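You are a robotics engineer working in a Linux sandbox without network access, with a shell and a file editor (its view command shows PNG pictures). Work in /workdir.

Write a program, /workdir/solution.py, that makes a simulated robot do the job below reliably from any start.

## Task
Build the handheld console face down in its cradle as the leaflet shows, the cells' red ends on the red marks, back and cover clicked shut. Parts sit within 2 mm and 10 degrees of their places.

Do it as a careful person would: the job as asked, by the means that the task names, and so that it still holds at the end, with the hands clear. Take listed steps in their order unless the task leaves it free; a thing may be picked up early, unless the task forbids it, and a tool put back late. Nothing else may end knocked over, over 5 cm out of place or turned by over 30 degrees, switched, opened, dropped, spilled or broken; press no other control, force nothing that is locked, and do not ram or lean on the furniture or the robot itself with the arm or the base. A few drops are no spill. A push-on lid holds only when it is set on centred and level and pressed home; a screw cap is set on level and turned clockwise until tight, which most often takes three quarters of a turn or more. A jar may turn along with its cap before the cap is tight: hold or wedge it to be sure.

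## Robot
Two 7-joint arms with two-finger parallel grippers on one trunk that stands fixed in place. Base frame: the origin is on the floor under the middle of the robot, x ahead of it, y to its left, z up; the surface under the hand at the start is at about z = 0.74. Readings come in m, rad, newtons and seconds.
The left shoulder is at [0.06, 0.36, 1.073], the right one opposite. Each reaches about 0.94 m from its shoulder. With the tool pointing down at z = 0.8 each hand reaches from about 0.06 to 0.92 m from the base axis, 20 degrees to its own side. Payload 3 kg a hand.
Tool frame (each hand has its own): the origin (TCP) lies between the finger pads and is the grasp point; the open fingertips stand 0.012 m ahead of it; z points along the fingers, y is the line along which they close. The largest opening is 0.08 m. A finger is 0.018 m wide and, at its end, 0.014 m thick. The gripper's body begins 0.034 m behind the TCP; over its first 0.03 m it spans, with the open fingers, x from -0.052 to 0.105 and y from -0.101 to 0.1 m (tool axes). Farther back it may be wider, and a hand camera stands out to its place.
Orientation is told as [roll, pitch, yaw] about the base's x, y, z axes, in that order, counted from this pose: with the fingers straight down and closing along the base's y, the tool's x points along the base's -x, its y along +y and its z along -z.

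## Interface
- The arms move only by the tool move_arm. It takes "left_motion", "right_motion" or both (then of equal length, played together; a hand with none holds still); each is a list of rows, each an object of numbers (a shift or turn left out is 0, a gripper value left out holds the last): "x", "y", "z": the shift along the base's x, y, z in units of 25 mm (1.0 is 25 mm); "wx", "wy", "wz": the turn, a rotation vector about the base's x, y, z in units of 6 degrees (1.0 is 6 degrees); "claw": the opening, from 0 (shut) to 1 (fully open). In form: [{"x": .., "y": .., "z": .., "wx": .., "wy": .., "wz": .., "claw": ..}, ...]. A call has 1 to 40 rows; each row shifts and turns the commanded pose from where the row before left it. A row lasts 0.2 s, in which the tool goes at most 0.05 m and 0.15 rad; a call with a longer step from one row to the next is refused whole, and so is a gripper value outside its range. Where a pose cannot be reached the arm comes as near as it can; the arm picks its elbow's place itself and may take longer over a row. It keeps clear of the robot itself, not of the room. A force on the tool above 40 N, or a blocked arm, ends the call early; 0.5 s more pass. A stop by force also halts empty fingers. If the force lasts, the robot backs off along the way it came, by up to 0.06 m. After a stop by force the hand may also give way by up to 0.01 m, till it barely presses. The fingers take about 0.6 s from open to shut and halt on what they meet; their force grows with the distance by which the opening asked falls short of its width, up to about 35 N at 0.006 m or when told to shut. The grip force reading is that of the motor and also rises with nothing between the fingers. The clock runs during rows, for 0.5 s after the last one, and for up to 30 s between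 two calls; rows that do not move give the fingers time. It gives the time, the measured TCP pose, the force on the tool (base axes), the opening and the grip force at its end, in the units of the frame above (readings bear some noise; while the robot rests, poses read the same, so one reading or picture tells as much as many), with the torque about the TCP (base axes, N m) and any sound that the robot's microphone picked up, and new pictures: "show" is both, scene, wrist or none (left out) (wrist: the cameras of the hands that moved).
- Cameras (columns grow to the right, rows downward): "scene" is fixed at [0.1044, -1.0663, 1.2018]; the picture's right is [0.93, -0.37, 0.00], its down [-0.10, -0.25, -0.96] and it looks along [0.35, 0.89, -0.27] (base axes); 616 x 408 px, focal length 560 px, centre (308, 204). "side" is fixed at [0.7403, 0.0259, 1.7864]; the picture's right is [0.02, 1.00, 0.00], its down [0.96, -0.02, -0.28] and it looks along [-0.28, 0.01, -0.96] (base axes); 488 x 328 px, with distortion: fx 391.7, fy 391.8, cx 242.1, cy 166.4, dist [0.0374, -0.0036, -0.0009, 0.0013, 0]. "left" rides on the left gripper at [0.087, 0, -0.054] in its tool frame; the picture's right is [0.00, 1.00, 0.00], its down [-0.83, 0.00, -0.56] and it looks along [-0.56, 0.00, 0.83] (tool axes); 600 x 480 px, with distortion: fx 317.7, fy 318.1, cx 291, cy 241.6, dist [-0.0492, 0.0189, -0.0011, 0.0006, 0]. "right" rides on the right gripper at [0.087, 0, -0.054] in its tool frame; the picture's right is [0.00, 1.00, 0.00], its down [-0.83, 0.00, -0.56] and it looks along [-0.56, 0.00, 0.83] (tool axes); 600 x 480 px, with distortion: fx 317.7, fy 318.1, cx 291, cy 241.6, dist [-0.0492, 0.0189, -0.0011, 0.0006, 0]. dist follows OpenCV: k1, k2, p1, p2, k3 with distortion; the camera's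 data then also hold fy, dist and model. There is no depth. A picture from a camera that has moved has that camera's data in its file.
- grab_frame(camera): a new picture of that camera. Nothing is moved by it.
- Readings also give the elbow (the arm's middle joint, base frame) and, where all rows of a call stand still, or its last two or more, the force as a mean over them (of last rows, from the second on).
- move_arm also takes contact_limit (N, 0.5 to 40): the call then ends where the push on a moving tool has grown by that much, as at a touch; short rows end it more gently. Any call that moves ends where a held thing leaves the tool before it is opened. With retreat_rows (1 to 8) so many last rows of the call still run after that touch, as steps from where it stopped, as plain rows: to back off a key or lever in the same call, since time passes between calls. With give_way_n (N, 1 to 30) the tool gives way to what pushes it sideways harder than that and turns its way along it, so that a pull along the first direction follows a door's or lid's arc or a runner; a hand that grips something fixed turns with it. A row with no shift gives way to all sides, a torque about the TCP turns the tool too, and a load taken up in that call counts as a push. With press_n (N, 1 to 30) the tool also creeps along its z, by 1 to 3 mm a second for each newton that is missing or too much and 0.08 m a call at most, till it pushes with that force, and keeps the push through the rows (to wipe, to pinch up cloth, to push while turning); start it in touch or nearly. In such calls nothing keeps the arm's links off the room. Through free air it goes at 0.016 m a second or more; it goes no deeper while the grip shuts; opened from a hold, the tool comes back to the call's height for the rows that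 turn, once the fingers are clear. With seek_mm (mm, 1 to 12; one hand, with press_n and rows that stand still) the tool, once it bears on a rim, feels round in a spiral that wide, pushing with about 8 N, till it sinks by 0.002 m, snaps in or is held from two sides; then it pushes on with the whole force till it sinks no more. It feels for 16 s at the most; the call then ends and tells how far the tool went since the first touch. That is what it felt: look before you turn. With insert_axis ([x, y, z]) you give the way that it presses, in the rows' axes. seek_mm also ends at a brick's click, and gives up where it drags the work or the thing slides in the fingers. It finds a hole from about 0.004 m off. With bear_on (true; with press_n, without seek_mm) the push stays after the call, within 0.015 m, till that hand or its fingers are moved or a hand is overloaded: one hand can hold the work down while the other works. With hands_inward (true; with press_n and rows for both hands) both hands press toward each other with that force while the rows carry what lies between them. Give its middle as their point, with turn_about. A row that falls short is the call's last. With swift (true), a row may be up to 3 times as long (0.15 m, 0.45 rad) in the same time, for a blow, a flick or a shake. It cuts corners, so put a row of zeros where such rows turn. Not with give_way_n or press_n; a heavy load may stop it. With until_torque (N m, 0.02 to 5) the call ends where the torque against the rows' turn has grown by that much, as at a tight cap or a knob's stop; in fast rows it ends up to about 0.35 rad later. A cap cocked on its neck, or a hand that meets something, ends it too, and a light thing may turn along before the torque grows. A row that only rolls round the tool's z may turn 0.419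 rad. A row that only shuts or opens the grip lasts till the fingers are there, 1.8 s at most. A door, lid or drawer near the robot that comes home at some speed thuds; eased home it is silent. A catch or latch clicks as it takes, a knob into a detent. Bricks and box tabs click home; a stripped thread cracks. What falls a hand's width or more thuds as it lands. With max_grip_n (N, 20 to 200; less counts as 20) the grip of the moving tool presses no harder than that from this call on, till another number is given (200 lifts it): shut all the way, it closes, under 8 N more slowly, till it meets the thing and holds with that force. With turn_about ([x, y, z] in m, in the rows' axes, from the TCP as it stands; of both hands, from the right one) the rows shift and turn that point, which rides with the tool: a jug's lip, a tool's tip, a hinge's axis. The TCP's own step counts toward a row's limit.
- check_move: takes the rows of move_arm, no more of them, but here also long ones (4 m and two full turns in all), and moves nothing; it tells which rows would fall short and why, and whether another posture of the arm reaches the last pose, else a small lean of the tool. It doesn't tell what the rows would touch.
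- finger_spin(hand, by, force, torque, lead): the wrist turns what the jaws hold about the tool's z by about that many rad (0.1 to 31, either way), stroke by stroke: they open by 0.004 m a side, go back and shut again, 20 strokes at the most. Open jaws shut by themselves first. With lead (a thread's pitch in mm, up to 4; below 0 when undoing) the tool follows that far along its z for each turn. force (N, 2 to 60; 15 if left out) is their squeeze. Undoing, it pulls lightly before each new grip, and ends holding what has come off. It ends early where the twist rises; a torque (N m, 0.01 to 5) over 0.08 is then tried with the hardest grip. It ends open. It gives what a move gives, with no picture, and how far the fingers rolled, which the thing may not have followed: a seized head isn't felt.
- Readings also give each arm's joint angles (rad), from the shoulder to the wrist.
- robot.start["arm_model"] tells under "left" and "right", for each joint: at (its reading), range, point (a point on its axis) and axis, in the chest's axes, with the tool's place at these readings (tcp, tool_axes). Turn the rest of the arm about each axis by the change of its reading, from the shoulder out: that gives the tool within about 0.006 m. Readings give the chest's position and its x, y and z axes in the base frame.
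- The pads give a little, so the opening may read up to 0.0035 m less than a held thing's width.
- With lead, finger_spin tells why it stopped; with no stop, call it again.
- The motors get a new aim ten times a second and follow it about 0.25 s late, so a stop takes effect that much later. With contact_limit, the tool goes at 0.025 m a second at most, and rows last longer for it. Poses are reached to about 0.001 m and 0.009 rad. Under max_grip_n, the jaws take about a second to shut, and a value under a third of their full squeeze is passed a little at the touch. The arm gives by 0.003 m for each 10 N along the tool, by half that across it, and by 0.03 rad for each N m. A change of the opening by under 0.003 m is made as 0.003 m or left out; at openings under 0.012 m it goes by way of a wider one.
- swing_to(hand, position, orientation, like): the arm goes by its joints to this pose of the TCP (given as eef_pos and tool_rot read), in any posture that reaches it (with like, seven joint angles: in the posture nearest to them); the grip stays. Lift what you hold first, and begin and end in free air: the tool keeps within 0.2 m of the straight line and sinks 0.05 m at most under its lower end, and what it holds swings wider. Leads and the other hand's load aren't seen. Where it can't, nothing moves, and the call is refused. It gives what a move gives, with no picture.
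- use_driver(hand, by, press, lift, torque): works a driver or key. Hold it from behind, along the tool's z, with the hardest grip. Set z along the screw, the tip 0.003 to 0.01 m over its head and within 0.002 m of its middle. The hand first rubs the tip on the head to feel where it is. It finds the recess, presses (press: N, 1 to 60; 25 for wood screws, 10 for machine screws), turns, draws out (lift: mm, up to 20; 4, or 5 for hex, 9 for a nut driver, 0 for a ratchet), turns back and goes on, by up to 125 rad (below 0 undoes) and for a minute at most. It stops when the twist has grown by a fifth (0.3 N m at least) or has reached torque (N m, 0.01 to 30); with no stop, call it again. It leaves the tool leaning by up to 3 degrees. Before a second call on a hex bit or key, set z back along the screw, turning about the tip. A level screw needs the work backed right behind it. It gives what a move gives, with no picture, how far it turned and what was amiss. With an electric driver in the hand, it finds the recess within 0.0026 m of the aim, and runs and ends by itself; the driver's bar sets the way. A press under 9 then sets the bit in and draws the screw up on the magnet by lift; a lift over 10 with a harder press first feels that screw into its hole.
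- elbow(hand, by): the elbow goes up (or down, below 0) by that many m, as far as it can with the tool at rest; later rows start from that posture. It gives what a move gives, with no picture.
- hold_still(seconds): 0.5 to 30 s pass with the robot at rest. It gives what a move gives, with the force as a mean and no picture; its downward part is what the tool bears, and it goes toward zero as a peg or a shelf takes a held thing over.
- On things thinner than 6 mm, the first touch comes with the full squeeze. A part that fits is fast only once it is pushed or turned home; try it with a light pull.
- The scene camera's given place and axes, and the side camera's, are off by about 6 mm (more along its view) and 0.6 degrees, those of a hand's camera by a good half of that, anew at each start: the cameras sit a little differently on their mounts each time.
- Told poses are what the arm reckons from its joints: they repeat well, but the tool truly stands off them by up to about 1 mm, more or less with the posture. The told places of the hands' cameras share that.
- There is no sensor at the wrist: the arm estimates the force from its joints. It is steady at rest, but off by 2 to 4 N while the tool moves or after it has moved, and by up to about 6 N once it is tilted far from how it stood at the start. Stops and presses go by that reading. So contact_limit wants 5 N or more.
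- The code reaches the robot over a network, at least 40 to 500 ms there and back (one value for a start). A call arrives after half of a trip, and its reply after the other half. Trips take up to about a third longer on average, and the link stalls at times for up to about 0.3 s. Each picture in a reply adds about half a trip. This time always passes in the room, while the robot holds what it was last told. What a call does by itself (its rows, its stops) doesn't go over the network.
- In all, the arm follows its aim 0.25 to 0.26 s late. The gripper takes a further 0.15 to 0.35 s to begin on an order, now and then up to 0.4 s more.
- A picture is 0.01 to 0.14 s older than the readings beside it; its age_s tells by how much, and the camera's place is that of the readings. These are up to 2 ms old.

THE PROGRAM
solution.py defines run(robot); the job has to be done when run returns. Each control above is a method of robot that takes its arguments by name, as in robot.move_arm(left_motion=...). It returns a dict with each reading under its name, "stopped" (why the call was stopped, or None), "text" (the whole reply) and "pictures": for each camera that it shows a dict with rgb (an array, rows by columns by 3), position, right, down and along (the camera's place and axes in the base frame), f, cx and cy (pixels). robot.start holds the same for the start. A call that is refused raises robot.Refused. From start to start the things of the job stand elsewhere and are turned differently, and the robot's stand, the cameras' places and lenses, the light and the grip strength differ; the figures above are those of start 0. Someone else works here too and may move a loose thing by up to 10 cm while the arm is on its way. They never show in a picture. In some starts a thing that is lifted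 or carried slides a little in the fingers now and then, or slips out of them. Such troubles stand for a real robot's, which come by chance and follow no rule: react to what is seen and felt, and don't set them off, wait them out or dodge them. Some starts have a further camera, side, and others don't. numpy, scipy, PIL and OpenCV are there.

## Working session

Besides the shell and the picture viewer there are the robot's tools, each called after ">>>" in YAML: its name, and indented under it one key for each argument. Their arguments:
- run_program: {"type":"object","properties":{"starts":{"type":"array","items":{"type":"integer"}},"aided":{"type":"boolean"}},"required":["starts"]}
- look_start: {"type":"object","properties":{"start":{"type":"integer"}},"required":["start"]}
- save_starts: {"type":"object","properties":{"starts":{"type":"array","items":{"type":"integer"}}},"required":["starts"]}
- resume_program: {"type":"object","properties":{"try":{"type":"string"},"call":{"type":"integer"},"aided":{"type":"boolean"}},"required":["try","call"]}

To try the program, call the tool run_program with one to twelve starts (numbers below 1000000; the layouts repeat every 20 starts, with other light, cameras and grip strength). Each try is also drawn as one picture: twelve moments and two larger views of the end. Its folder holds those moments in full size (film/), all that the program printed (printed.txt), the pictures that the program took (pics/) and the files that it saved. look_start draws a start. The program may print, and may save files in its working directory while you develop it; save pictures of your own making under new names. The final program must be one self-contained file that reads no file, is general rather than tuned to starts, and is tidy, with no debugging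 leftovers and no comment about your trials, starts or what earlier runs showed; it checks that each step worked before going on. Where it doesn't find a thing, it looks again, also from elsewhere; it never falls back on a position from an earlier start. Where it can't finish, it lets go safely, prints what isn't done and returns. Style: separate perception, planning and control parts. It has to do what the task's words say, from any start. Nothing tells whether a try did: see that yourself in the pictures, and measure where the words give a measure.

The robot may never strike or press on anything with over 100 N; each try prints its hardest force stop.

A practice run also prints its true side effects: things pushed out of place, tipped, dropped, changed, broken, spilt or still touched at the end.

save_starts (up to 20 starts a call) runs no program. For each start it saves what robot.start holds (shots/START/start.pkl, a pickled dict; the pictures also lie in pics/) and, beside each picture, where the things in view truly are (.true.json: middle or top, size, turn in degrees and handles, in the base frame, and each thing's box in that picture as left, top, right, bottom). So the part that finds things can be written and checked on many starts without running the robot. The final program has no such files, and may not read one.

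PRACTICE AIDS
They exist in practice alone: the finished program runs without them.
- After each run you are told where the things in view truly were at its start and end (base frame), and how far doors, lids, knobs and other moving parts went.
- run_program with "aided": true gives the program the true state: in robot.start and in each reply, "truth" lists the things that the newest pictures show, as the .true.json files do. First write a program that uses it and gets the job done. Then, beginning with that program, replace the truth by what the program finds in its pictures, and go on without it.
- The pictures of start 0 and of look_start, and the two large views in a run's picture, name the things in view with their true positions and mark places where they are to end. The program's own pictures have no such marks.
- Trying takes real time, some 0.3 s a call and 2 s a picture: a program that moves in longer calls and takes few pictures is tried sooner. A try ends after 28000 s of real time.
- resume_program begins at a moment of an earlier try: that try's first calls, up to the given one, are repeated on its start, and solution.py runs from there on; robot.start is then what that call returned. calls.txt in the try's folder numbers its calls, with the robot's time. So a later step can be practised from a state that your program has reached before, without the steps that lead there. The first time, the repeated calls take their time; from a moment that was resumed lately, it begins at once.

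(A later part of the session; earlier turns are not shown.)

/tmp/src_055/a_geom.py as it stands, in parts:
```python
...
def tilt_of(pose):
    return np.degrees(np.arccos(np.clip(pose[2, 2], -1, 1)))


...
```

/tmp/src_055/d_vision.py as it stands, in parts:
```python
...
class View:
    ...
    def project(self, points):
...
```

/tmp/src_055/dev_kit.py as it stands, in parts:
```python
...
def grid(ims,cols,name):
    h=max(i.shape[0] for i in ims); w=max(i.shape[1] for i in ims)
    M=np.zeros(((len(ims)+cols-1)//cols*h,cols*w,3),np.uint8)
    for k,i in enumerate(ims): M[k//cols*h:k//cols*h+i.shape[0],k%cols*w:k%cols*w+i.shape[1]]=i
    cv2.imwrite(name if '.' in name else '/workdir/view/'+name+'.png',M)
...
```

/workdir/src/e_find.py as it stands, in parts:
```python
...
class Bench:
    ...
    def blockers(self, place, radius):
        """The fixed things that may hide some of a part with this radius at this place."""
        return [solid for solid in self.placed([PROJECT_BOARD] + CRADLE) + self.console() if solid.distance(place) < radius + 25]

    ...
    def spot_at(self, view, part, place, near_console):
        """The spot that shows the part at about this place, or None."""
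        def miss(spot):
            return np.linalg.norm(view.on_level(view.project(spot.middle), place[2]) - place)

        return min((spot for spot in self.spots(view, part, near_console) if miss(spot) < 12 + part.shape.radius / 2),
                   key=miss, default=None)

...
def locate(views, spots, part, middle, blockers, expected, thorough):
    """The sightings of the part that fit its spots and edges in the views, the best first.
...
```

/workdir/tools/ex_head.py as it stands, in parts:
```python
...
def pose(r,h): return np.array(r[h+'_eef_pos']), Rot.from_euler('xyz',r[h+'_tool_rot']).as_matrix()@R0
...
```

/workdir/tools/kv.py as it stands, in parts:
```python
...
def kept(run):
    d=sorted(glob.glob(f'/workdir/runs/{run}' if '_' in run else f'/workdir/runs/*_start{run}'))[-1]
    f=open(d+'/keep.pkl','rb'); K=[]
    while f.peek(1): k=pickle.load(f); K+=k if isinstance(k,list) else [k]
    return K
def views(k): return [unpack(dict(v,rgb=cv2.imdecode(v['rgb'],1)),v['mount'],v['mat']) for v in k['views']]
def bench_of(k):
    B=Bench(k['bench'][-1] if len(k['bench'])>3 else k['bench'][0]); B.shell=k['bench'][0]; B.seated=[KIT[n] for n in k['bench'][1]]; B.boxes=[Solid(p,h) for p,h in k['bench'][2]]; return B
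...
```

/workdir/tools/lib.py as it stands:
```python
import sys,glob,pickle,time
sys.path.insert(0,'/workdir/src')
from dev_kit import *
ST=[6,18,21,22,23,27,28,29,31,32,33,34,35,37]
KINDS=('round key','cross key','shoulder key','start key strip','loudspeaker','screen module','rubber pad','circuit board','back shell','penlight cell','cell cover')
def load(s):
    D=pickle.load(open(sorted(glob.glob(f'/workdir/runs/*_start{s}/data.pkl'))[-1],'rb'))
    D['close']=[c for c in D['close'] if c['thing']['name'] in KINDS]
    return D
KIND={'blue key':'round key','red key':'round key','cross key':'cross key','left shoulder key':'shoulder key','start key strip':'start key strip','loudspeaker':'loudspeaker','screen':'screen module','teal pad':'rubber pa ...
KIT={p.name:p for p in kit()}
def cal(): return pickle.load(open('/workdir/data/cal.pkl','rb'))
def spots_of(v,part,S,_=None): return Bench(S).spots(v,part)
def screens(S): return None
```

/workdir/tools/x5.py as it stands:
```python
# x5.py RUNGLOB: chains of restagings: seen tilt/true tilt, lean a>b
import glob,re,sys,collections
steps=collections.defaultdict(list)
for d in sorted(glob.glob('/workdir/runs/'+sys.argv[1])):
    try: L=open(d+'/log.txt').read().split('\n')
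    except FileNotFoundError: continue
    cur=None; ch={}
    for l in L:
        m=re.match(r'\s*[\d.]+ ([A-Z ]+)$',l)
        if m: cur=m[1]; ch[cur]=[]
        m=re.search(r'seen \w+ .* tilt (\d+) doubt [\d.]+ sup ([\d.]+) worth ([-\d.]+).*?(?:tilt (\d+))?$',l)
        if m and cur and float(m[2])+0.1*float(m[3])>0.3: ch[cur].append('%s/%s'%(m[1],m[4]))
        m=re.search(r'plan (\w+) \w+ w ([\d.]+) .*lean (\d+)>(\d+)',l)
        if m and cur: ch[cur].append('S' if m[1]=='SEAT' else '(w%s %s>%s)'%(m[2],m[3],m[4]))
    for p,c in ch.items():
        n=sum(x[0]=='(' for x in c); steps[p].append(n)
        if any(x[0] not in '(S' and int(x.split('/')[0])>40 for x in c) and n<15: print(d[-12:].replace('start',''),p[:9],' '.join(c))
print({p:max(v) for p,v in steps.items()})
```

```bash
cd /workdir && python3 tools/x5.py '058*' | cut -c1-220 | head -50
```

```text
058_177 LEFT SHOU 94/90 (w31 10>51) 0/0 S 0/0 S
058_178 CROSS KEY 65/65 (w28 47>18) 64/65 (w28 34>30) 0/0 S
058_178 RIGHT SHO 90/90 (w10 17>0) 90/90 (w31 48>27) 0/0 S
058_178 LOUDSPEAK 116/113 (w18 50>30) 0/0 S
058_181 LOUDSPEAK 180/180 (w18 18>48) 115/113 (w18 32>45) 0/0 S
058_186 RIGHT SHO 180/180 (w31 48>30) 95/90 (w31 29>45) 0/0 S
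058_186 LOUDSPEAK 114/113 (w18 31>45) 180/180 (w18 18>48) 114/113 (w18 42>30) 0/0 S
058_188 CROSS KEY 50/51 (w28 50>0) 0/0 S
058_188 RIGHT SHO 180/180 (w26 24>51) 93/90 (w26 21>48) 91/90 (w26 43>30) 0/0 (w31 0>0) 0/0 S
058_188 START KEY 86/74 (w1.3 8>8) 74/74 (w32 26>45) 0/0 S
058_194 START KEY 74/74 (w32 44>30) 0/0 S
058_201 LOUDSPEAK 180/180 (w18 24>42) 115/113 (w18 49>30) 0/0 S
058_206 LEFT SHOU 180/180 (w31 48>30) 90/90 (w31 36>39) 180/180 (w9 48>39) 90/90 (w31 30>39) 180/180 (w9 36>57) 90/90 (w31 36>27) 0/0 S
058_206 LOUDSPEAK 123/113 (w18 27>48) 0/0 S 0/0
{'BLUE KEY': 0, 'RED KEY': 1, 'CROSS KEY': 2, 'LEFT SHOULDER KEY': 6, 'RIGHT SHOULDER KEY': 4, 'START KEY STRIP': 2, 'LOUDSPEAKER': 3, 'SCREEN': 2, 'TEAL PAD': 1, 'PURPLE PAD': 0, 'CIRCUIT BOARD': 0, 'BACK SHELL': 0, 'NE
```

```bash
cd /workdir && awk '/RIGHT SHOULDER KEY/{f=1} /START KEY/{f=0} f' runs/058_start206/log.txt | cut -c1-170 | head -90
```

```text
 686.7 RIGHT SHOULDER KEY
 699.3   seen left [-108.9 -277.1   -6. ] tilt 0 doubt 0.11 sup 0.31 worth 1.33 n3 TRUE [0.9 0.  0.6] tilt 0
 706.1   nothing at [-71.64 -60.51   1.  ]
 716.3   seen left [-140.6  182.3    9.1] tilt 90 doubt 0.80 sup 0.26 worth -0.93 n3 TRUE [ 183.7 -128.6   -0.9] tilt 0
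 732.0   seen left [-137.9   93.3   13.5] tilt 136 doubt 0.75 sup 0.33 worth -0.84 n3 TRUE [180.1 -39.5  -1.7] tilt 0
 761.4   leaflet 0.0 220.0
 795.5   seen right [-145.6   88.8    6. ] tilt 52 doubt 0.75 sup 0.25 worth -1.40 n6 TRUE [180.4 -35.1  -0.8] tilt 0
 844.1   seen right [-108.3 -277.5   -6.3] tilt 0 doubt 0.05 sup 0.43 worth 1.94 n5 TRUE [0.3 0.4 0.9] tilt 0
 844.1   plan SEAT right w 9 open 18 lean 0>0 yaw 57>90 drop 0.0 tcp [ 0.   0.  18.6]  
 859.2    shell [ 0.09 -0.95  0.36  0.1   0.01 -0.32] 0.38
 865.0    refined [-0.6  -0.48  0.   -0.    0.    0.17] 0.32
 868.3    settle 0 [0.19 0.31 0.1 ] [ 0.12  0.19 -0.08] 0.0 
 870.5    gripped 8.0 of 9.0 24.5
 872.3      >> stopped in row 5 (right hand): the held thing left the tool; the commanded pose is now the measured one
 872.3   SETBACK the part slipped out of the fingers
 883.8   seen right [-110.6 -276.5   -6.5] tilt 0 doubt 0.12 sup 0.39 worth 1.56 n3 TRUE [-0.1  0.6  1. ] tilt 0
 883.8   plan SEAT right w 9 open 18 lean 0>0 yaw 58>90 drop 0.0 tcp [ 0.   0.  18.8]  
 894.6    shell [ 0.16 -1.13  0.39  0.06 -0.02 -0.32] 0.37
 900.6    refined [ 0.01 -0.51  0.01 -0.    0.    0.05] 0.33
 903.9    settle 0 [0.68 0.48 0.3 ] [ 0.21  0.34 -0.02] 0.0 
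 906.1    gripped 7.9 of 9.0 28.7
 907.9    lifted [-0.01  0.11 -1.25  0.1   0.4  -0.65] 0.25 7.9
 912.0    hover [ 0.03  0.17 -0.07 -0.96 -0.09  0.02] 0.28 7.9
 923.5    settle 8 [ 0.06 -0.15  0.1 ] [-0.29 -0.19  0.05] 0.7 
 924.5    hover [-0.03  0.02 -0.07 -0.17  0.08  0.05] 0.29 7.9
 927.3    down [ 0.4   0.24  0.6  -0.29 -0.19  0.05] [0.4 0.1 1.6] entry 11.7 drop 0.8
 939.7    shell [-0.45 -0.53  0.07  0.03 -0.05 -0.25] 0.35
 939.7   CHECK [ 0.58  0.34 -0.14] [ 0.9 -0.9  0.2] 0.34 col 0.98 TRUE [1.2 0.7 0.6] tilt 0
```

```bash
cd /workdir && awk '/CROSS KEY/{f=1} /LEFT SHOULDER/{f=0} f' runs/058_start178/log.txt | cut -c1-170 | head -50; awk '/TEAL PAD/{f=1} /PURPLE/{f=0} f' runs/058_start186/log.txt | cut -c1-170 | head; awk '/COVER/{f=1} f' runs/058_start179/log.txt | cut -c1-170 | head -12
```

```text
 253.2 CROSS KEY
 265.3   seen left [-101.1 -344.    -0.8] tilt 90 doubt 0.71 sup 0.20 worth -0.65 n3 TRUE [-88.4  66.   -7.6] tilt 65
 278.8   seen left [-198.9 -174.2  -10.2] tilt 90 doubt 0.76 sup 0.13 worth -1.82 n3 TRUE [   6.  -113.     1.8] tilt 65
 293.2   seen left [-186.2 -282.5   -7.5] tilt 66 doubt 0.34 sup 0.32 worth -0.26 n3 TRUE [-1.5 -0.1 -2.9] tilt 65
 307.0   seen left [-135.9  184.     8. ] tilt 49 doubt 0.72 sup 0.12 worth -2.93 n3 TRUE [ -53.2 -467.4  -19.6] tilt 65
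 335.6   leaflet 0.0 219.0
 339.6   nothing at [-0.05 -0.13 12.07]
 355.4   seen right [-101.2 -343.7   -1.1] tilt 90 doubt 0.62 sup 0.16 worth -1.16 n5 TRUE [-88.6  65.8  -7.4] tilt 65
 378.4   seen right [-187.  -282.6  -10.4] tilt 65 doubt 0.28 sup 0.47 worth 1.83 n5 TRUE [-0.8  0.1 -0.1] tilt 65
 378.4   plan restage right w 28 open 37 lean 47>18 yaw 177>180 drop 0.0 tcp [-0.  -3.  18.4]  
 388.0    SHORT right [ 452.2 -114.6  827.4] [65.53 73.56 65.44 -2.11  9.15 14.28] 104 [1.543, 0.599, -0.836, 2.763, -0.007, -0.576, -2.423]
 389.1    SHORT right [ 451.6 -116.3  827.2] [16.65 74.36 59.06 -2.05  9.1  13.66] 108 [1.548, 0.6, -0.838, 2.768, 0.002, -0.574, -2.419]
 389.1    refined [-0.31  0.55  0.    0.    0.    0.24] 0.24
 390.7    SHORT right [ 451.6 -120.   827.9] [16.97 70.17  0.7  -2.2   8.87 12.42] 108 [1.6, 0.628, -0.895, 2.773, -0.042, -0.571, -2.347]
 393.3    SHORT right [ 449.6 -124.3  827.1] [14.97 65.87 66.68 -2.5   8.56 11.38] 108 [1.658, 0.672, -0.956, 2.782, -0.096, -0.571, -2.257]
 393.3   SETBACK the fingers met something on their way down
 411.7   seen right [-187.  -282.5  -10.5] tilt 64 doubt 0.33 sup 0.50 worth 1.82 n5 TRUE [-0.8 -0.  -0. ] tilt 65
 411.7   plan restage right w 28 open 37 lean 34>30 yaw -3>0 drop 0.0 tcp [ 0.   5.5 18.5]  
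 424.0    refined [-0.6   0.01  0.01  0.    0.    0.07] 0.60
 427.6    settle 0 [ 0.41 -0.16 -0.08] [ 0.17 -0.01  0.03] 0.0 
 429.8    gripped 26.6 of 28.0 17.7
 431.5    lifted [-0.02  0.12  0.02 -0.12  0.1  -0.07] 0.67 26.6
 438.2    down [-0.5  -0.16  0.19 -0.06 -0.22  0.23] [1.2 0.4 2.8] entry 0.5 drop 0.0
 449.9   seen right [-110.4 -160.    -6. ] tilt 0 doubt 0.05 sup 0.65 worth 3.81 n3 TRUE [-0.1 -0.3 -0.4] tilt 0
 449.9   plan SEAT right w 28 open 37 lean 0>0 yaw 75>75 drop 9.0 tcp [ 0.   0.  19.8]  
 455.9    shell [-0.32  0.2   0.33  0.08 -0.12  0.02] 0.47
 460.6    refined [-0.05 -0.02  0.01 -0.   -0.   -0.25] 0.66
 463.7    settle 0 [ 0.28 -0.44 -0.01] [ 0.06 -0.43 -0.22] 0.0 
 465.6    gripped 26.6 of 28.0 17.6
 467.3    lifted [ 0.    0.06  0.08  0.29  0.07 -0.15] 0.55 26.6
 470.4    hover [-0.14  0.02  0.01 -0.18 -0.31  0.23] 0.52 26.6
 477.1    settle 5 [-0.22 -0.02  0.2 ] [ 0.06  0.02 -0.3 ] -1.5 
 478.0    hover [-0.12 -0.01 -0.01 -0.23 -0.32  0.87] 0.47 26.6
 478.0    down [-0.42 -0.04  9.27  0.03 -0.09 -0.18] [-0.5 -0.3  1.6] entry 9.1 drop 9.1
 490.0    shell [-0.29  0.1   0.11  0.04 -0.11  0.01] 0.47
 490.0   CHECK [-0.33 -0.22 -0.3 ] [-0.5  0.1  0. ] 0.70 col 1.00 TRUE [-0.2 -0.4 -0.5] tilt 0
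 751.6 TEAL PAD
 764.7   seen left [ -14.9 -278.1  -19.8] tilt 26 doubt 0.03 sup 0.00 worth -1.52 n3 TRUE [ 2.4 -0.7 21.2] tilt 0
 790.5   leaflet 0.5 218.5
 794.5   nothing at [ 0.4  -0.39 12.14]
 809.7   seen right [ -13.6 -279.5    1.2] tilt 0 doubt 0.04 sup 0.54 worth 4.24 n5 TRUE [ 0.4  0.2 -0. ] tilt 0
 809.7   plan SEAT right w 33 open 42 lean 0>0 yaw 90>90 drop 6.0 tcp [ 0.   0.  11.8]  
 819.5    shell [ 0.2  -0.39  0.12  0.08 -0.   -0.58] 0.51
 824.5    refined [ 0.06  0.02  0.02 -0.    0.    0.02] 0.52
 827.3    settle 0 [ 0.31  0.22 -0.27] [ 0.   -0.12 -0.18] 0.0 
 830.5    gripped 30.6 of 33.0 1.5
1191.7 COVER
1204.5   seen left [-183.4  340.    -7.3] tilt 20 doubt 0.10 sup 0.63 worth 3.62 n3 TRUE [ 0.5 -0.4  1. ] tilt 20
1204.5   plan restage left w 44 open 53 lean 20>0 yaw -40>-90 drop 0.0 tcp [ 0.   0.  17.2]  
1212.1   SETBACK the place is taken
1225.2   seen left [-183.5  339.9   -7.7] tilt 19 doubt 0.10 sup 0.61 worth 3.46 n3 TRUE [ 0.6 -0.3  1.3] tilt 20
1225.2   plan restage left w 44 open 53 lean 19>0 yaw -40>-75 drop 0.0 tcp [ 0.   0.  17.2]  
1242.3    refined [0.01 0.51 0.02 0.   0.   0.1 ] 0.46
1245.9    settle 0 [ 0.3  -0.06  0.27] [-0.11  0.18 -0.1 ] 0.0 
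1248.1    gripped 43.2 of 44.0 19.0
1250.0    lifted [-0.02 -0.15 -1.06 -0.08  0.18  0.13] 0.37 43.2
1257.8    down [-0.1   0.71  0.41 -0.19 -0.13  0.15] [-0.9 -2.1 -1.2] entry 0.5 drop 0.0
1272.9   seen left [-129.7   -9.7   -6.2] tilt 0 doubt 0.16 sup 0.55 worth 2.95 n3 TRUE [ 0.2 -1.   0.7] tilt 0
```

```bash
cd /workdir && awk '/LEFT SHOULDER KEY/{f=1} /RIGHT SHOULDER/{f=0} f' runs/058_start201/log.txt | cut -c1-170 | head -20; grep -h "sup 0.0[0-4]" runs/05[48]*/log.txt | cut -c1-170 | head -30
```

```text
 316.3 LEFT SHOULDER KEY
 329.3   seen right [-87.5 -44.7 -20.4] tilt 0 doubt 0.08 sup 0.00 worth 0.32 n3 TRUE [-79.2   2.6  15.2] tilt 0
 340.6   seen right [-117.1 -245.1   -5.8] tilt 0 doubt 0.05 sup 0.56 worth 3.01 n3 TRUE [0.3 0.1 0.6] tilt 0
 340.6   plan restage right w 9 open 18 lean 0>0 yaw 52>0 drop 0.0 tcp [ 0.   0.  16.2]  
 352.2    refined [ 0.05 -0.03  0.01  0.    0.   -0.14] 0.54
 355.3    settle 0 [-0.21  0.28 -0.11] [-0.14  0.11  0.24] 0.0 
 357.1    gripped 8.4 of 9.0 18.3
 358.8    lifted [ 0.   -0.06 -1.17  0.   -0.11  0.42] 0.38 8.4
 364.6      >> stopped in row 5 (right hand): the force on the tool changed by as much as was asked; the commanded pose now lies on the row's line, as far along as the to
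 364.6    down [ 0.5   0.19 -0.12  0.11  0.01 -0.19] [ 1.8 -3.2 -0.5] entry 0.5 drop 0.0
 376.8   seen right [-138.9  -19.6   -5.3] tilt 0 doubt 0.10 sup 0.52 worth 2.57 n3 TRUE [0.3 0.6 0.2] tilt 0
 376.8   plan SEAT right w 9 open 18 lean 0>0 yaw -180>90 drop 4.0 tcp [ 0.   0.  19.2]  
 383.0    shell [-0.13 -0.52  0.25 -0.09 -0.03 -0.09] 0.56
 389.2    refined [ 0.23  0.12  0.   -0.    0.   -0.13] 0.55
 393.9    settle 1 [ 0.34 -0.16  0.2 ] [0.12 0.23 0.13] -0.6 
 395.8    gripped 8.0 of 9.0 27.7
 397.4    lifted [ 0.    0.12 -0.31  0.04  0.02 -0.16] 0.52 8.0
 399.0      >> stopped in row 4 (right hand): the held thing left the tool; the commanded pose is now the measured one
 399.0   SETBACK the part slipped out of the fingers
 409.6   seen right [-133.5  -16.3   -6.4] tilt 0 doubt 0.13 sup 0.47 worth 2.21 n3 TRUE [0.8 0.4 0.6] tilt 0
 764.7   seen left [ -14.9 -278.1  -19.8] tilt 26 doubt 0.03 sup 0.00 worth -1.52 n3 TRUE [ 2.4 -0.7 21.2] tilt 0
 329.3   seen right [-87.5 -44.7 -20.4] tilt 0 doubt 0.08 sup 0.00 worth 0.32 n3 TRUE [-79.2   2.6  15.2] tilt 0
```

```bash
cd /workdir && cat src/e_find.py
```

```text
from d_vision import *

# ======================================================================
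# Perception: finding the shell and the loose parts.
# ======================================================================


def yellowness(view):
    return (view.smooth[..., 0] - view.smooth[..., 2]) / (view.smooth.sum(2) + 20)


def spot_shell(view, height, yaws=range(-30, 31, 2)):
    """The likeness and rough pose of what looks most like the front shell: a lone yellow frame round a window."""
    cell, low = 2.0, np.array([250.0, -400, height + 6])
    places = low + cell * np.stack(np.mgrid[0:350, 0:400, 0:1], -1)[:, :, 0]
    plan = np.float32(sample(yellowness(view), view.project(places)) > 0.13)
    offsets = cell * np.stack(np.mgrid[-55:56, -55:56, 0:1], -1)[:, :, 0]
    found = []
    for yaw in yaws:
        x, y, _ = np.moveaxis(carry(turn(EZ, -yaw), offsets), -1, 0)
        outside, window = np.maximum(abs(x) - 40, abs(y) - 80), (abs(x - 8) < 20) & (abs(y) < 29)
        zones = (((outside < 0) & ~window, 1), (window, -0.5), ((outside > 0) & (outside < 20), -1))
        scores = cv2.filter2D(plan, -1, np.float32(sum(sign * zone / zone.sum() for zone, sign in zones)))
        best = np.unravel_index(scores.argmax(), scores.shape)
        found.append((scores[best], level(*places[best][:2], height, yaw)))
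    return max(found, key=lambda f: f[0])


def mat_colour(view, shell):
    """The colour of the board's mat round the shell, as this camera sees it."""
    pixels = view.project(carry(shell, [(x, y, BOARD) for x in (-80, -65, 65, 80) for y in range(-100, 101, 5)]))
    return np.median(sample(view.smooth, pixels[view.shows(pixels)][None])[0], 0)


def find_leaflet(views, cradle):
    """The room of the leaflet: the stretch behind the board through which the pictures show least of the table."""
    ys = np.arange(-LEAFLET_HALF - LEAFLET_PLAY, LEAFLET_HALF + LEAFLET_PLAY + 1)
    face = carry(cradle @ LEAFLET_FOOT, [[(9, y, z) for y in ys] for z in range(20, 140, 10)])
    see_through = np.zeros(face.shape[:2], bool)
    for view in views:
        pixels = view.project(face)
        see_through |= view.shows(pixels) & (sample(view.labels, pixels, cv2.INTER_NEAREST) == COLOURS.index('table'))
    gaps = np.convolve(see_through.mean(0), np.ones(2 * LEAFLET_HALF + 1), 'valid')
    middles = ys[LEAFLET_HALF:-LEAFLET_HALF][gaps < gaps.min() + 2]
    return leaflet_room(middles.min(), middles.max())


def line_up(view, shell, rough):
    """Moves the view's camera so that its picture of the shell falls on the shell's supposed pose."""
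    seen = shell
    if rough:
        plain = copy(view)
        plain.smooth = np.repeat(50 + 200 * yellowness(view)[..., None], 3, 2)
        seen = spot_shell(view, shell[2, 3], [yaw_of(shell)])[1]
        seen = fit([plain], SHELL_OUTLINE, seen, stiffness((5, 5, 5, 0.2, 0.2, 2)), (12, 10, 8, 6, 4))[0]
    starts = [scan([view], FRONT_SHELL, shifted(seen, depth * unit(view.eye - seen[:3, 3])), view.pose[:3, :2].T, 3, 0.6)
              for depth in (-4, 0, 4)]
    fits = [fit([view], FRONT_SHELL, pose, stiffness((2, 2, 2, 0.3, 0.3, 1)), (3, 3, 2, 2)) for pose, _ in starts]
    view.pose = shell @ inverse(max(fits, key=lambda f: f[1])[0]) @ view.pose


def shell_and_mount(views, shell, mount):
    """The shell's pose and the camera's mount from pictures all round the shell, and the worst picture's support."""
    for attempt in range(4):
        for view in views:
            line_up(view, shell, rough=attempt == 0)
        shell, mount = calibrate(views, FRONT_SHELL, shell, mount, (2, 4, 3, 2, 2, 2))
        worst = min(supports([view], FRONT_SHELL, [shell])[0] for view in views)
        if attempt and worst > 0.4:
            break
    return shell, mount, worst


def brush_of(view, shell, width):
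    """A round brush that is so many mm wide at the height of the shell."""
    pixels = max(3, int(width * view.focal[0] / (view.eye[2] - shell[2, 3]) / 2) * 2 + 1)
    return cv2.getStructuringElement(cv2.MORPH_ELLIPSE, (pixels, pixels))


def thick(view, shell, mask, narrowest):
    """The mask without long stretches that are narrower than so many mm."""
    mask = cv2.morphologyEx(np.uint8(mask), cv2.MORPH_CLOSE, cv2.getStructuringElement(cv2.MORPH_CROSS, (3, 3)))
    brush = brush_of(view, shell, narrowest)
    return mask & cv2.dilate(cv2.morphologyEx(mask, cv2.MORPH_OPEN, brush), brush)


def outlines_in(mask):
    return [outline[:, 0] for outline in cv2.findContours(mask, cv2.RETR_EXTERNAL, cv2.CHAIN_APPROX_SIMPLE)[0]]


Spot = namedtuple('Spot', 'doubt middle outline cut')


class Bench:
    """What is known of the bench: where the cradle stands, how the front shell lies in the play that this leaves it,
    the parts seated in the shell, and boxes round the leaflet and the loose things."""

    def __init__(self, cradle):
        self.cradle, self.shell, self.seated, self.boxes = cradle, cradle, [], []
        self.leaflet = leaflet_room(-LEAFLET_PLAY, LEAFLET_PLAY)

    def placed(self, solids):
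        return [solid.moved(self.cradle) for solid in solids]

    def solids_of(self, parts):
        return [solid for part in parts for solid in part.shape.placed(self.shell @ part.seat)]

    def console(self):
        return FRONT_SHELL.placed(self.shell) + self.solids_of(self.seated)

    def fixed(self):
        return self.placed(FIXTURES + [self.leaflet]) + self.console()

    def blockers(self, place, radius):
        """The fixed things that may hide some of a part with this radius at this place."""
        return [solid for solid in self.placed([PROJECT_BOARD] + CRADLE) + self.console() if solid.distance(place) < radius + 25]

    def uppermost(self):
        """The shape of the shell that shows from above, its pose on the front shell, and the parts that lie on it."""
        for count, part in enumerate(self.seated, 1):
            if part.name == 'back shell':
                return part.shape, part.seat, self.seated[count:]
        return FRONT_SHELL, np.eye(4), self.seated

    def follow_shell(self, views, blockers):
        """Takes the shell's pose from these pictures; tells whether they show it in its cradle."""
        shape, seat, parts = self.uppermost()
        blockers, run = self.solids_of(parts) + blockers, np.arange(-1.5, 1.6, 0.5)
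        poses = [self.cradle @ level(x, y, 0, yaw) @ seat for yaw, x, y in product(np.arange(-2.7, 2.8, 0.3), run, run)]
        pose, support = fit(views, shape, poses[supports(views, shape, poses, blockers).argmax()],
                            stiffness((1, 1, 0.7, 0.1, 0.1, 0.4)), (3, 3, 2, 2, 2, 2), blockers)
        if support > 0.22:
            self.shell = pose @ inverse(seat)
        log('   shell', tw(self.cradle, pose @ inverse(seat)), '%.2f' % support)  #dev
        return support > 0.22

    def ground(self, point):
        """The height of the table or the board under a point, or roughly that of the console."""
        x, y, _ = carry(inverse(self.cradle), point)
        on_board = PROJECT_BOARD.distance(np.array([x, y, BOARD])) < 1
        console = max([6] + [carry(part.seat, part.middle)[2] for part in self.seated])
        return self.cradle[2, 3] + (console if self.on_console(point) else BOARD if on_board else TABLE)

    def rested(self, part, pose):
        """The pose set down on the table or the board, if it is very nearly there."""
        points = carry(pose, part.skin)
        lowest = points[points[:, 2].argmin()]
        gap = lowest[2] - self.ground(carry(pose, part.middle))
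        flat = flattened(part, pose)[1] < 1
        return shifted(pose, -gap * EZ) if flat and abs(gap) < 3.5 and not self.on_console(lowest) else pose

    def on_console(self, point):
        return (abs(carry(inverse(self.cradle), point)[:2]) < (40, 80)).all()

    def off_console(self, point):
        return box(40, 80, (TABLE, 60)).moved(self.cradle).distance(point)

    def off_board(self, point):
        return PROJECT_BOARD.distance(carry(inverse(self.cradle), point))

    def hidden(self, view, screens):
        """The pixels that show the fingers, the leaflet, what is beyond the table, or one of the screens.

        What has rolled to the leaflet's foot shows where its colours are not those of the paper.
        """
        def covered(solids):
            return view.covered(solids, 1.5, self.cradle[2, 3] + TABLE)

        above_foot = self.leaflet.moved(frame(45 * self.leaflet.pose[:3, 2]))
        paper = covered(self.placed([self.leaflet])) & view.coloured(['white', 'grey', 'yellow', 'tan', 'orange'])
        return paper | covered(view.fingers + self.placed([above_foot, BEYOND_TABLE]) + screens)

    def console_screens(self):
        large = [solid for solid in self.solids_of(self.seated) if solid.half.max() > 17]
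        return [box(40, 80, (BOARD, 14)).moved(self.shell)] + self.placed(CRADLE) + large

    def backdrop(self, view, part):
        """The pixels of the shells, and those in which the cradle or the console has the part's colours."""
        def covered(solids, margin):
            grow = cv2.dilate if margin > 0 else cv2.erode
            mask = view.covered(solids, 0, self.cradle[2, 3] + TABLE)
            return grow(np.uint8(mask), brush_of(view, self.shell, 2 * abs(margin))) > 0

        shape, seat, parts = self.uppermost()
        plastic = FRONT_SHELL.placed(self.shell) + shape.placed(self.shell @ seat)
        dark = [solid.moved(self.shell @ seat) for solid in shape.solids if solid.role != 'body']
        like = [other for other in parts if other.colours.keys() & part.colours]
        if 'yellow' in part.colours:
            shells, alike = np.False_, covered(plastic, 2.5) & ~covered(self.solids_of(parts), -3)
        else:
            unlike = dark * ('grey' not in part.colours) + self.solids_of(other for other in parts if other not in like)
            on_dark = covered(dark * ('grey' in part.colours), 1.5)
            stands_out = on_dark & view.coloured(part.colours.keys() - {'grey', 'black'})
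            shells = covered(plastic, -2) & ~covered(unlike, 2) & ~stands_out
            alike = covered(self.solids_of(like), 1.5) | on_dark & ~stands_out
        return shells, alike | covered(self.placed(CRADLE), 2) & ~shells

    def strange_edges(self, view):
        """The pixels on clear edges that the cradle and the console do not account for."""
        shape, seat, parts = self.uppermost()
        solids = [s.moved(self.shell @ seat) for s in shape.solids] + self.solids_of(parts) + self.placed(CRADLE)
        points = np.concatenate([s.skin(1) if s.is_round else s.edges(1)[0] for s in solids] + [LETTERING.moved(self.shell).skin(1)])
        pixels = view.project(points[~np.any([s.hides(points, view.eye, -0.8) for s in shape.placed(self.shell @ seat)], 0)])
        known = np.zeros(view.labels.shape, np.uint8)
        known[tuple(np.rint(pixels[view.shows(pixels)]).astype(int).T[::-1])] = 1
        return (np.linalg.norm(view.ridges, axis=2) > 0.5) & ~np.bool_(cv2.dilate(known, brush_of(view, self.shell, 4)))

    def patches(self, view, part, near_console):
        """Outlines round the pixels that show the part if anything does, and the pixels in which it would not show.

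        On the shells it is whatever is not yellow; before things of its own colour, only its edges tell of it.
        """
        blind = self.hidden(view, [] if near_console else self.console_screens())
        blind[[0, -1]] = blind[:, [0, -1]] = True
        shells, alike = self.backdrop(view, part) if near_console else (False, blind)
        coloured = np.where(shells, ~view.coloured(['yellow', 'tan', 'orange']), view.coloured(part.colours)) & ~blind
        telling = view.coloured([name for name, least in part.colours.items() if least and name != 'black']) & coloured
        mask = thick(view, self.cradle, coloured & ~alike, 4.5) | thick(view, self.cradle, telling & ~alike, 0)
        if not near_console:
            return outlines_in(mask), blind
        edges = np.uint8(self.strange_edges(view) & alike) & cv2.erode(np.uint8(coloured), np.ones((5, 5)))
        for outline in outlines_in(edges):
            if np.ptp(outline, axis=0).max() >= len(brush_of(view, self.shell, 5)):
                cv2.polylines(mask, [outline], True, 1)
        joined = coloured & (alike | shells) & np.bool_(cv2.dilate(mask, brush_of(view, self.shell, part.shape.radius)))
        groups = cv2.connectedComponents(mask | np.uint8(joined))[1] * mask
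        return [cv2.convexHull(cv2.findNonZero(np.uint8(groups == k)))[:, 0] for k in np.unique(groups)[1:]], blind | alike

    def footprint(self, view, outline, height):
        """The level pose and the sides of the rectangle round an outline, for a thing seen at this height."""
        z = self.ground(view.on_level(outline.mean(0), self.cradle[2, 3])[0]) + height
        (x, y), sides, yaw = cv2.minAreaRect(np.float32(view.on_level(outline, z)[:, :2]))
        return level(x, y, z, yaw), np.array(sides) + 0.01

    def spots(self, view, part, near_console=False):
        """The patches of the picture that could be the part, the least doubtful first."""
        outlines, blind = self.patches(view, part, near_console)
        near_blind = cv2.dilate(np.uint8(blind), np.ones((9, 9))) > 0
        ground = COLOURS if near_console else ['mat', 'table', 'tan', 'black']
        spots = []
        for outline in outlines:
            pose, sides = self.footprint(view, outline, 0.7 * part.size[2])
            ratios, cut = np.log(np.sort(sides) / np.sort(part.size)[1:]), near_blind[outline[:, 1], outline[:, 0]]
            if ratios.sum() > -1.8:
                patch = cv2.fillPoly(np.zeros(blind.shape, np.uint8), [outline], 1)
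                inside, ring = view.labels[patch > 0], view.labels[cv2.dilate(patch, np.ones((9, 9))) > patch]
                doubt = (abs(ratios) * np.where(ratios < 0, (0.6, 1.0), (0.5, 1.5))).sum() + 0.3 * cut.any()
                doubt += sum(0.5 * max(0, 1 - share(inside, [name]) / least) for name, least in part.colours.items() if least)
                doubt += ('white' not in part.colours) * share(inside, ['white']) + 0.8 * max(0, 0.7 - share(ring, ground))
                spots.append(Spot(doubt + self.off_board(pose[:3, 3]) / 300, pose[:3, 3], outline, cut))
        return sorted(spots, key=lambda spot: spot.doubt)

    def spot_at(self, view, part, place, near_console):
        """The spot that shows the part at about this place, or None."""
        def miss(spot):
            return np.linalg.norm(view.on_level(view.project(spot.middle), place[2]) - place)

        return min((spot for spot in self.spots(view, part, near_console) if miss(spot) < 12 + part.shape.radius / 2),
                   key=miss, default=None)

    def note(self, view, screens=()):
        """Renews the boxes round the compact things that a picture from above shows; the screens get none."""
        def plainly_shown(solid):
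            corners = solid.skin(1000)
            return view.shows(view.project(corners)).all() and not any(f.hides(corners, view.eye).any() for f in view.fingers)

        self.boxes = [solid for solid in self.boxes if not plainly_shown(solid)
                      and all(solid.distance(screen.pose[:3, 3]) > 0 for screen in screens)]
        mask = ~(view.coloured(['mat', 'table']) | self.hidden(view, self.console_screens() + list(screens)))
        for outline in outlines_in(thick(view, self.cradle, mask, 7.5)):
            pose, sides = self.footprint(view, outline, 6)
            compact = cv2.contourArea(outline) > 0.45 * np.prod(cv2.minAreaRect(outline)[1])
            on_table = carry(inverse(self.cradle), pose[:3, 3])[0] > -230 and self.off_board(pose[:3, 3]) < 150
            propped = self.off_board(box(*sides / 2, 0).moved(pose).skin(1000)).min() < 0
            height = np.clip(0.6 * sides.min(), 12, 28) + (BOARD - TABLE) * propped
            if compact and on_table and sides.max() < 260:
                self.boxes.append(box(*sides / 2, (-6, height - 6)).moved(pose))


Planes = namedtuple('Planes', 'normals offsets cut')


def tangent_planes(view, spot):
    """Planes through the camera that touch a spot from all sides. Where it is cut, the part may reach beyond them."""
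    rays = view.rays(spot.outline) @ view.pose[:3, :3]
    angles = np.arange(24) * np.pi / 12
    across = np.c_[np.cos(angles), np.sin(angles)]
    reaches = across @ (rays[:, :2] / rays[:, 2:]).T + 0.3 / view.focal[0]
    normals = unit(np.c_[across, -reaches.max(1)]) @ view.pose[:3, :3].T
    return normals, normals @ view.eye, spot.cut[reaches.argmax(1)]


def misses_of(planes, reaches):
    """How far a part that reaches so far along their normals falls short of the planes, and how much that counts."""
    misses = planes.offsets - reaches
    return misses, np.where(planes.cut & (misses < 0), 0.2, 1.0)


def misfit_of(part, misses, weights):
    return (weights * np.log(1 + (misses / (0.04 * part.shape.radius + 0.4)) ** 2)).mean(-1)


def poses_within(part, planes, middle):
    """Unlike poses in which the part touches the planes from inside, the best first."""
    hull, radius, normals = part.shape.hull - part.middle, part.shape.radius, planes.normals
    axes = np.concatenate([turns(24)[:, :3, :3], Rotation.random(250, random_state=0).as_matrix()])
    middles = np.tile(middle, (len(axes), 1))
    for scale in (0.4, 0.3, 0.2, 0.15, 0.1, 0.07, 0.05, 0.04, 0.04, 0.04):
        arms = hull[(normals @ axes @ hull.T).argmax(2)] @ axes.transpose(0, 2, 1)
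        misses, weights = misses_of(planes, ((arms + middles[:, None]) * normals).sum(2))
        rows = np.concatenate([0 * arms + normals, np.cross(arms, normals) / radius], 2)
        weighed = rows.transpose(0, 2, 1) * (weights / (1 + (misses / (scale * radius + 0.4)) ** 2))[:, None]
        change = np.linalg.solve(weighed @ rows + 0.1 * np.eye(6), weighed @ misses[..., None])[..., 0]
        middles, axes = middles + change[:, :3], Rotation.from_rotvec(change[:, 3:] / radius).as_matrix() @ axes
    misfits = misfit_of(part, misses, weights)
    found, left = [], np.argsort(misfits)[:np.sum(misfits < misfits.min() + 0.8)]
    while len(left) and len(found) < 16:
        found.append(frame(middles[left[0]], axes[left[0]]) @ frame(-part.middle))
        likeness = np.einsum('nij,wij->nw', axes[left], axes[left[0]] @ part.ways[:, :3, :3]).max(1)
        left = left[likeness < 1 + 2 * np.cos(np.radians(20))]
    return found


def evidence(views, shape, pose, blockers):
    """The length of the shape's edges that the pictures bear out, less a share of all of it, per mm of its radius."""
    total = 0.0
    for view in views:
        points, tangents = view.edges_of(shape, pose, blockers)
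        if len(points):
            points, tangents = carry(pose, points), tangents @ pose[:3, :3].T
            lengths = np.linalg.norm(np.cross(tangents, unit(points - view.eye)), axis=1) * shape.step
            total += lengths @ (view.support(points[None], tangents[None])[0] - 0.25)
    return total / shape.radius / len(views)


def spun(views, part, pose, reach, blockers=()):
    """The pose turned about its z to where the pictures bear it out best."""
    poses = [pose @ turn(EZ, angle) for angle in np.arange(-reach, reach + 0.1, 2.5)]
    return max(poses, key=lambda p: evidence(views, part.shape, p, blockers))


def marks_shown(views, part, pose):
    """The share of the part's coloured marks that show where this pose would have them."""
    shown = []
    for view, (colour, place) in product(views, part.marks):
        pixel = view.project(carry(pose, place))
        if view.shows(pixel):
            shown.append(view.labels[round(pixel[1]), round(pixel[0])] == COLOURS.index(colour))
    return np.mean(shown) if shown else 0.0


def likelihood(views, part, pose, expected):
    """What speaks for a pose beside the edges.

    A broad part is seldom turned over, marks tell its ends apart, and one on its side is mostly still as it was left.
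    """
    strange = expected is not None and abs(tilt_of(pose) - 90) < 45 and part.angle_between(expected, pose) > 85
    return part.steadiness * (tilt_of(pose) < 45) + 2 * marks_shown(views, part, pose) - 0.5 * strange


def colours_shown(view, part, pose):
    """The share of the part at this pose that shows in its colours. Within the console, all greys count alike."""
    pixels = view.project(carry(pose, part.middle + 0.9 * (part.shape.skin - part.middle)))
    labels = view.labels[tuple(np.rint(pixels[view.shows(pixels)]).astype(int).T[::-1])]
    return share(labels, list(part.colours) + ['black', 'white', 'mat'] * ('grey' in part.colours))


def flattened(part, pose):
    """The pose turned so that the part lies flat on the side that is most nearly down, and by what angle."""
    axis = max(np.r_[pose[:3, :3].T, -pose[:3, :3].T], key=lambda a: a[2])
    turned = nudged(pose @ frame(part.middle), np.r_[0, 0, 0, np.cross(axis, EZ) / np.sinc(np.arccos(min(1, axis[2])) / np.pi)])
    return turned @ frame(-part.middle), np.degrees(np.arccos(min(1, axis[2])))


def twins_of(part, pose, leeway):
    """The other lies in which the part fills the same box as at this pose, give or take a share of its sides."""
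    lies = [pose]
    for axes in Rotation.create_group('O').as_matrix():
        twin = pose @ frame(part.middle, axes) @ frame(-part.middle)
        if np.allclose(abs(axes) @ part.size, part.size, leeway) and all(part.angle_between(twin, lie) > 45 for lie in lies):
            lies.append(twin)
    return lies[1:]


Sighting = namedtuple('Sighting', 'worth support pose')


def ranked(sightings):
    return sorted(sightings, key=lambda sighting: -sighting.worth)


def flat_lies(views, part, middle, blockers):
    """The poses near a place, each flat on a long side of the part, that the pictures' edges bear out best."""
    lies = []
    for axes, yaw in product(Rotation.create_group('O').as_matrix(), range(0, 90, 10)):
        lie = level(*middle, yaw) @ frame(axes=axes) @ frame(-part.middle)
        if abs(axes[2]) @ part.size < 1.3 * np.median(part.size) and all(part.angle_between(lie, other) > 8 for other in lies):
            lies.append(lie)
    scans = [scan(views, part.shape, lie, np.eye(3), 6, 1.5, blockers) for lie in lies]
    return [pose for pose, _ in sorted(scans, key=lambda s: -s[1])[:10]]


def locate(views, spots, part, middle, blockers, expected, thorough):
    """The sightings of the part that fit its spots and edges in the views, the best first.

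    Some views may lack a spot. A thorough search does not count on the spots if they lead to no good sighting.
    """
    planes = Planes(*map(np.concatenate, zip(*(tangent_planes(view, spot) for view, spot in zip(views, spots) if spot))))
    random = np.random.default_rng(0)

    def tried(pose, lean):
        pose, support = fit(views, part.shape, pose, stiffness((2, 2, 2, lean, lean, 6)), (5, 4, 3, 2, 2, 2), blockers)
        pose = part.upright(pose)
        misfit = misfit_of(part, *misses_of(planes, (carry(pose, part.shape.hull) @ planes.normals.T).max(0)))
        likely = 0.5 * (lean < 1) + likelihood(views, part, pose, expected)
        return Sighting(evidence(views, part.shape, pose, blockers) - misfit + likely, support, pose)

    def tries(pose):
        flat, angle = flattened(part, part.upright(pose))
        return [tried(pose, 6)] + ([tried(flat, 0.001)] if angle < 15 else [])

    guesses = poses_within(part, planes, middle)
    guesses += [level(*carry(pose, part.middle)[:2], middle[2] - 0.7 * part.size[2], yaw_of(pose)) for pose in guesses[:2]]
    if not all(spots):
        sight = unit(views[0].eye - middle)
        guesses = [scan(views, part.shape, pose, [sight], 12, 0.7, blockers)[0] for pose in guesses] + guesses
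    if expected is not None:
        flat = flattened(part, expected)[0]
        guesses.append(shifted(flat, carry(guesses[0], part.middle) - carry(flat, part.middle)))
    found = ranked(sum(map(tries, guesses), []))
    if thorough and found[0].support < 0.42:
        found = ranked(sum(map(tries, flat_lies(views, part, middle, blockers)), found))
    for count in range(40):
        if count >= 6 and found[0].support > 0.48:
            break
        jolt = random.normal(0, np.r_[1.2, 1.2, 1.2, 3.5 / np.sqrt(part.size @ part.size - part.size ** 2)])
        chosen = found[random.integers(min(len(found), 1 + count % 4 * 2))].pose
        found = ranked(found + tries(chosen @ nudged(frame(part.middle), jolt) @ frame(-part.middle)))
    base = frame(part.shape.solids[0].pose[:3, 3])
    for _ in range(4):
        best = found[0]
        overturned = spun(views, part, best.pose @ base @ turn(EX, 180) @ inverse(base), 45, blockers)
        found = ranked(sum(map(tries, twins_of(part, best.pose, 0.15) + [overturned]), found))
        found = ranked(found + tries(spun(views, part, found[0].pose, 45, blockers)))
        if found[0].worth < best.worth + 0.1:
            break
    return found


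def sighting_near(views, part, seat, blockers):
    """The best sighting of the part at or a little over its seat, the wrong way round if that is clearly better."""
    def tried(pose):
        pose, support = fit(views, part.shape, pose, stiffness((1.5, 1.5, 3, 8, 8, 3)), (4, 4, 3, 2, 2, 2), blockers)
        return Sighting(evidence(views, part.shape, pose, blockers) + likelihood(views, part, pose, seat), support, pose)

    best = ranked([tried(shifted(seat, height * EZ)) for height in (0, 2, 4, 6.5)])[0]
    twins = ranked(tried(part.upright(twin)) for twin in twins_of(part, best.pose, 0.001))
    return twins[0] if twins[0].worth > best.worth + 0.2 else best


def pose_beside(views, part, pose, blockers):
    """The pose within a small level shift of this one that the pictures bear out best, and its support."""
    pose = scan(views, part.shape, pose, [EX, EY], 3, 0.5, blockers)[0]
    return fit(views, part.shape, pose, stiffness((1.5, 1.5, 0.03, 0.03, 0.03, 1)), (4, 3, 2, 2, 2, 2), blockers)


def in_hand(view, part, hold, held, directions, reach, spread):
    """The held part's pose in the hand and its support, sought along these axes of the tool round the supposed pose."""
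    shape, axes = part.shape, view.hand[:3, :3]
    if hold.soft:
        shape = shape.squeezed(held[1, :3], view.opening / hold.width)
    pose = scan([view], shape, view.hand @ held, np.array(directions) @ axes.T, reach, 0.4)[0]
    pose, support = fit([view], shape, pose, stiffness(spread, axes), (3, 3, 2, 2, 2, 2))
    return inverse(view.hand) @ pose, support


def as_gripped(view, part, hold, held):
    """Closing fingers draw a part in a little, but don't move it across their pads."""
    return in_hand(view, part, hold, held, [EZ], 4, (0.1, 0.3, 1, 0.7, 0.7, 0.7))


def as_carried(view, part, hold, held):
    """One picture shows well how a part has moved across the line of sight."""
    across = unit(np.cross(EY, carry(held, part.middle) - LENS[:3, 3]))
    return in_hand(view, part, hold, held, [across], 5, (0.5, 0.5, 0.5, 2, 2, 2))


def shift_of(part, a, b):
    """How far the part's outline moves, on average, from one pose to another."""
    return np.linalg.norm(carry(a, part.shape.hull) - carry(b, part.shape.hull), axis=1).mean()
```

```bash
cd /workdir/tools && OMP_NUM_THREADS=1 python3 kv.py 058_start186 seen 'teal pad' 760:770 -1; cat kv.py | head -40
```

```text
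3
# kv.py RUN tags part [max] [half] [plain]: draws the kept views
from lib import *
def kept(run):
    d=sorted(glob.glob(f'/workdir/runs/{run}' if '_' in run else f'/workdir/runs/*_start{run}'))[-1]
    f=open(d+'/keep.pkl','rb'); K=[]
    while f.peek(1): k=pickle.load(f); K+=k if isinstance(k,list) else [k]
    return K
def views(k): return [unpack(dict(v,rgb=cv2.imdecode(v['rgb'],1)),v['mount'],v['mat']) for v in k['views']]
def bench_of(k):
    B=Bench(k['bench'][-1] if len(k['bench'])>3 else k['bench'][0]); B.shell=k['bench'][0]; B.seated=[KIT[n] for n in k['bench'][1]]; B.boxes=[Solid(p,h) for p,h in k['bench'][2]]; return B
if __name__=='__main__':
    K=kept(sys.argv[1]); tags=sys.argv[2].split(','); parts=sys.argv[3].split(','); rng=[float(x) for x in sys.argv[4].split(':')] if len(sys.argv)>4 else [0,1e9]
    half=float(sys.argv[5]) if len(sys.argv)>5 else 0; plain=len(sys.argv)>6; ims=[]
    for k in K:
        if k['tag'] in tags and any(p in k.get('part','') for p in parts) and rng[0]<=k['t']<=rng[1]:
            for v in views(k):
                if 'pose' in k and half>=0:
                    part=KIT[k['part']]; im=draw(v,[] if plain else [(part.shape,k['pose'])],carry(k['pose'],part.middle),half or part.shape.radius*1.15+8,330)
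                else: im=draw(v,[],size=440)
                ims.append(label(im,'%s %s %.0f'%(k['tag'],k.get('part',''),k['t'])))
    ims=ims[:16]; grid(ims,min(len(ims),4 if half>=0 else 3),'kv'); print(len(ims))
```

View /workdir/view/kv.png

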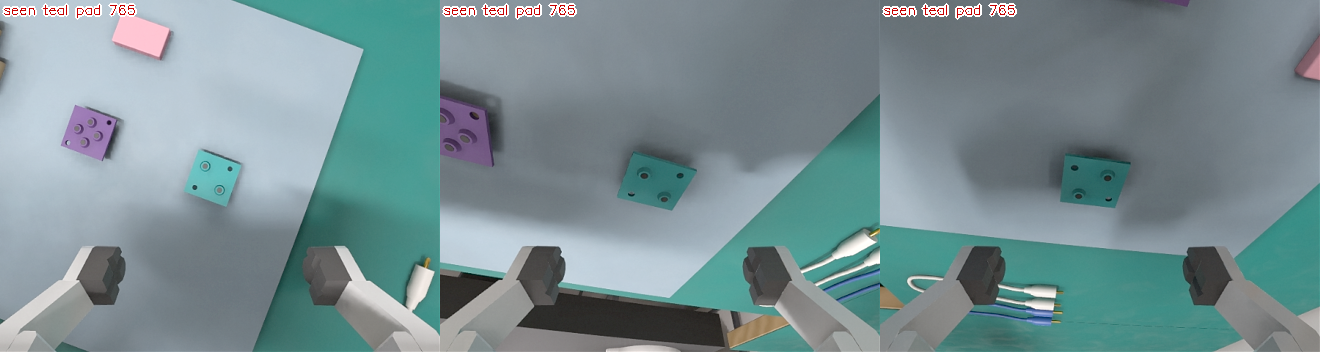

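```bash
cd /workdir/tools && cat > x11.py <<'E'
from kv import *
K=kept('058_start186')
for k in K:
    if k['tag']=='seen' and k['part']=='teal pad' and k['t']<770:
        V=views(k); B=bench_of(k); part=KIT[k['part']]; place=k['place']
        sp=[B.spot_at(v,part,place,False) for v in V]
        print(place,[None if s is None else (round(s.doubt,2),s.middle.round(1),len(s.outline)) for s in sp])
        ims=[]
        for v,s in zip(V,sp):
            im=v.rgb.copy()
            if s is not None: cv2.polylines(im,[s.outline],True,(255,0,0),1)
            c=v.project(place).astype(int); ims.append(cv2.resize(im[c[1]-80:c[1]+80,c[0]-80:c[0]+80],(400,400)))
        grid(ims,3,'kv')
        r=locate(V,sp,part,place,B.blockers(place,part.shape.radius),None,False)
        for s in r[:5]: print(round(s.worth,2),round(s.support,2),s.pose[:3,3].round(1),tilt_of(s.pose))
E
OMP_NUM_THREADS=1 python3 x11.py
```

```text
[ 572.22 -189.44  756.7 ] [(np.float64(0.03), array([ 572.2, -189.4,  756.7]), 154), (np.float64(1.05), array([ 579. , -184.7,  756.7]), 94), (np.float64(1.2), array([ 566.8, -182.1,  756.7]), 83)]
-1.52 0.0 [ 570.4 -187.9  741. ] 26.43900813518207
-1.54 0.0 [ 570.4 -187.9  741. ] 26.439008135182096
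-1.54 0.0 [ 571.3 -190.4  739.7] 24.566552833667835
-1.56 0.0 [ 571.5 -188.6  741.2] 27.71007327576759
-1.58 0.0 [ 570.2 -188.9  742.5] 28.524709582841208
```

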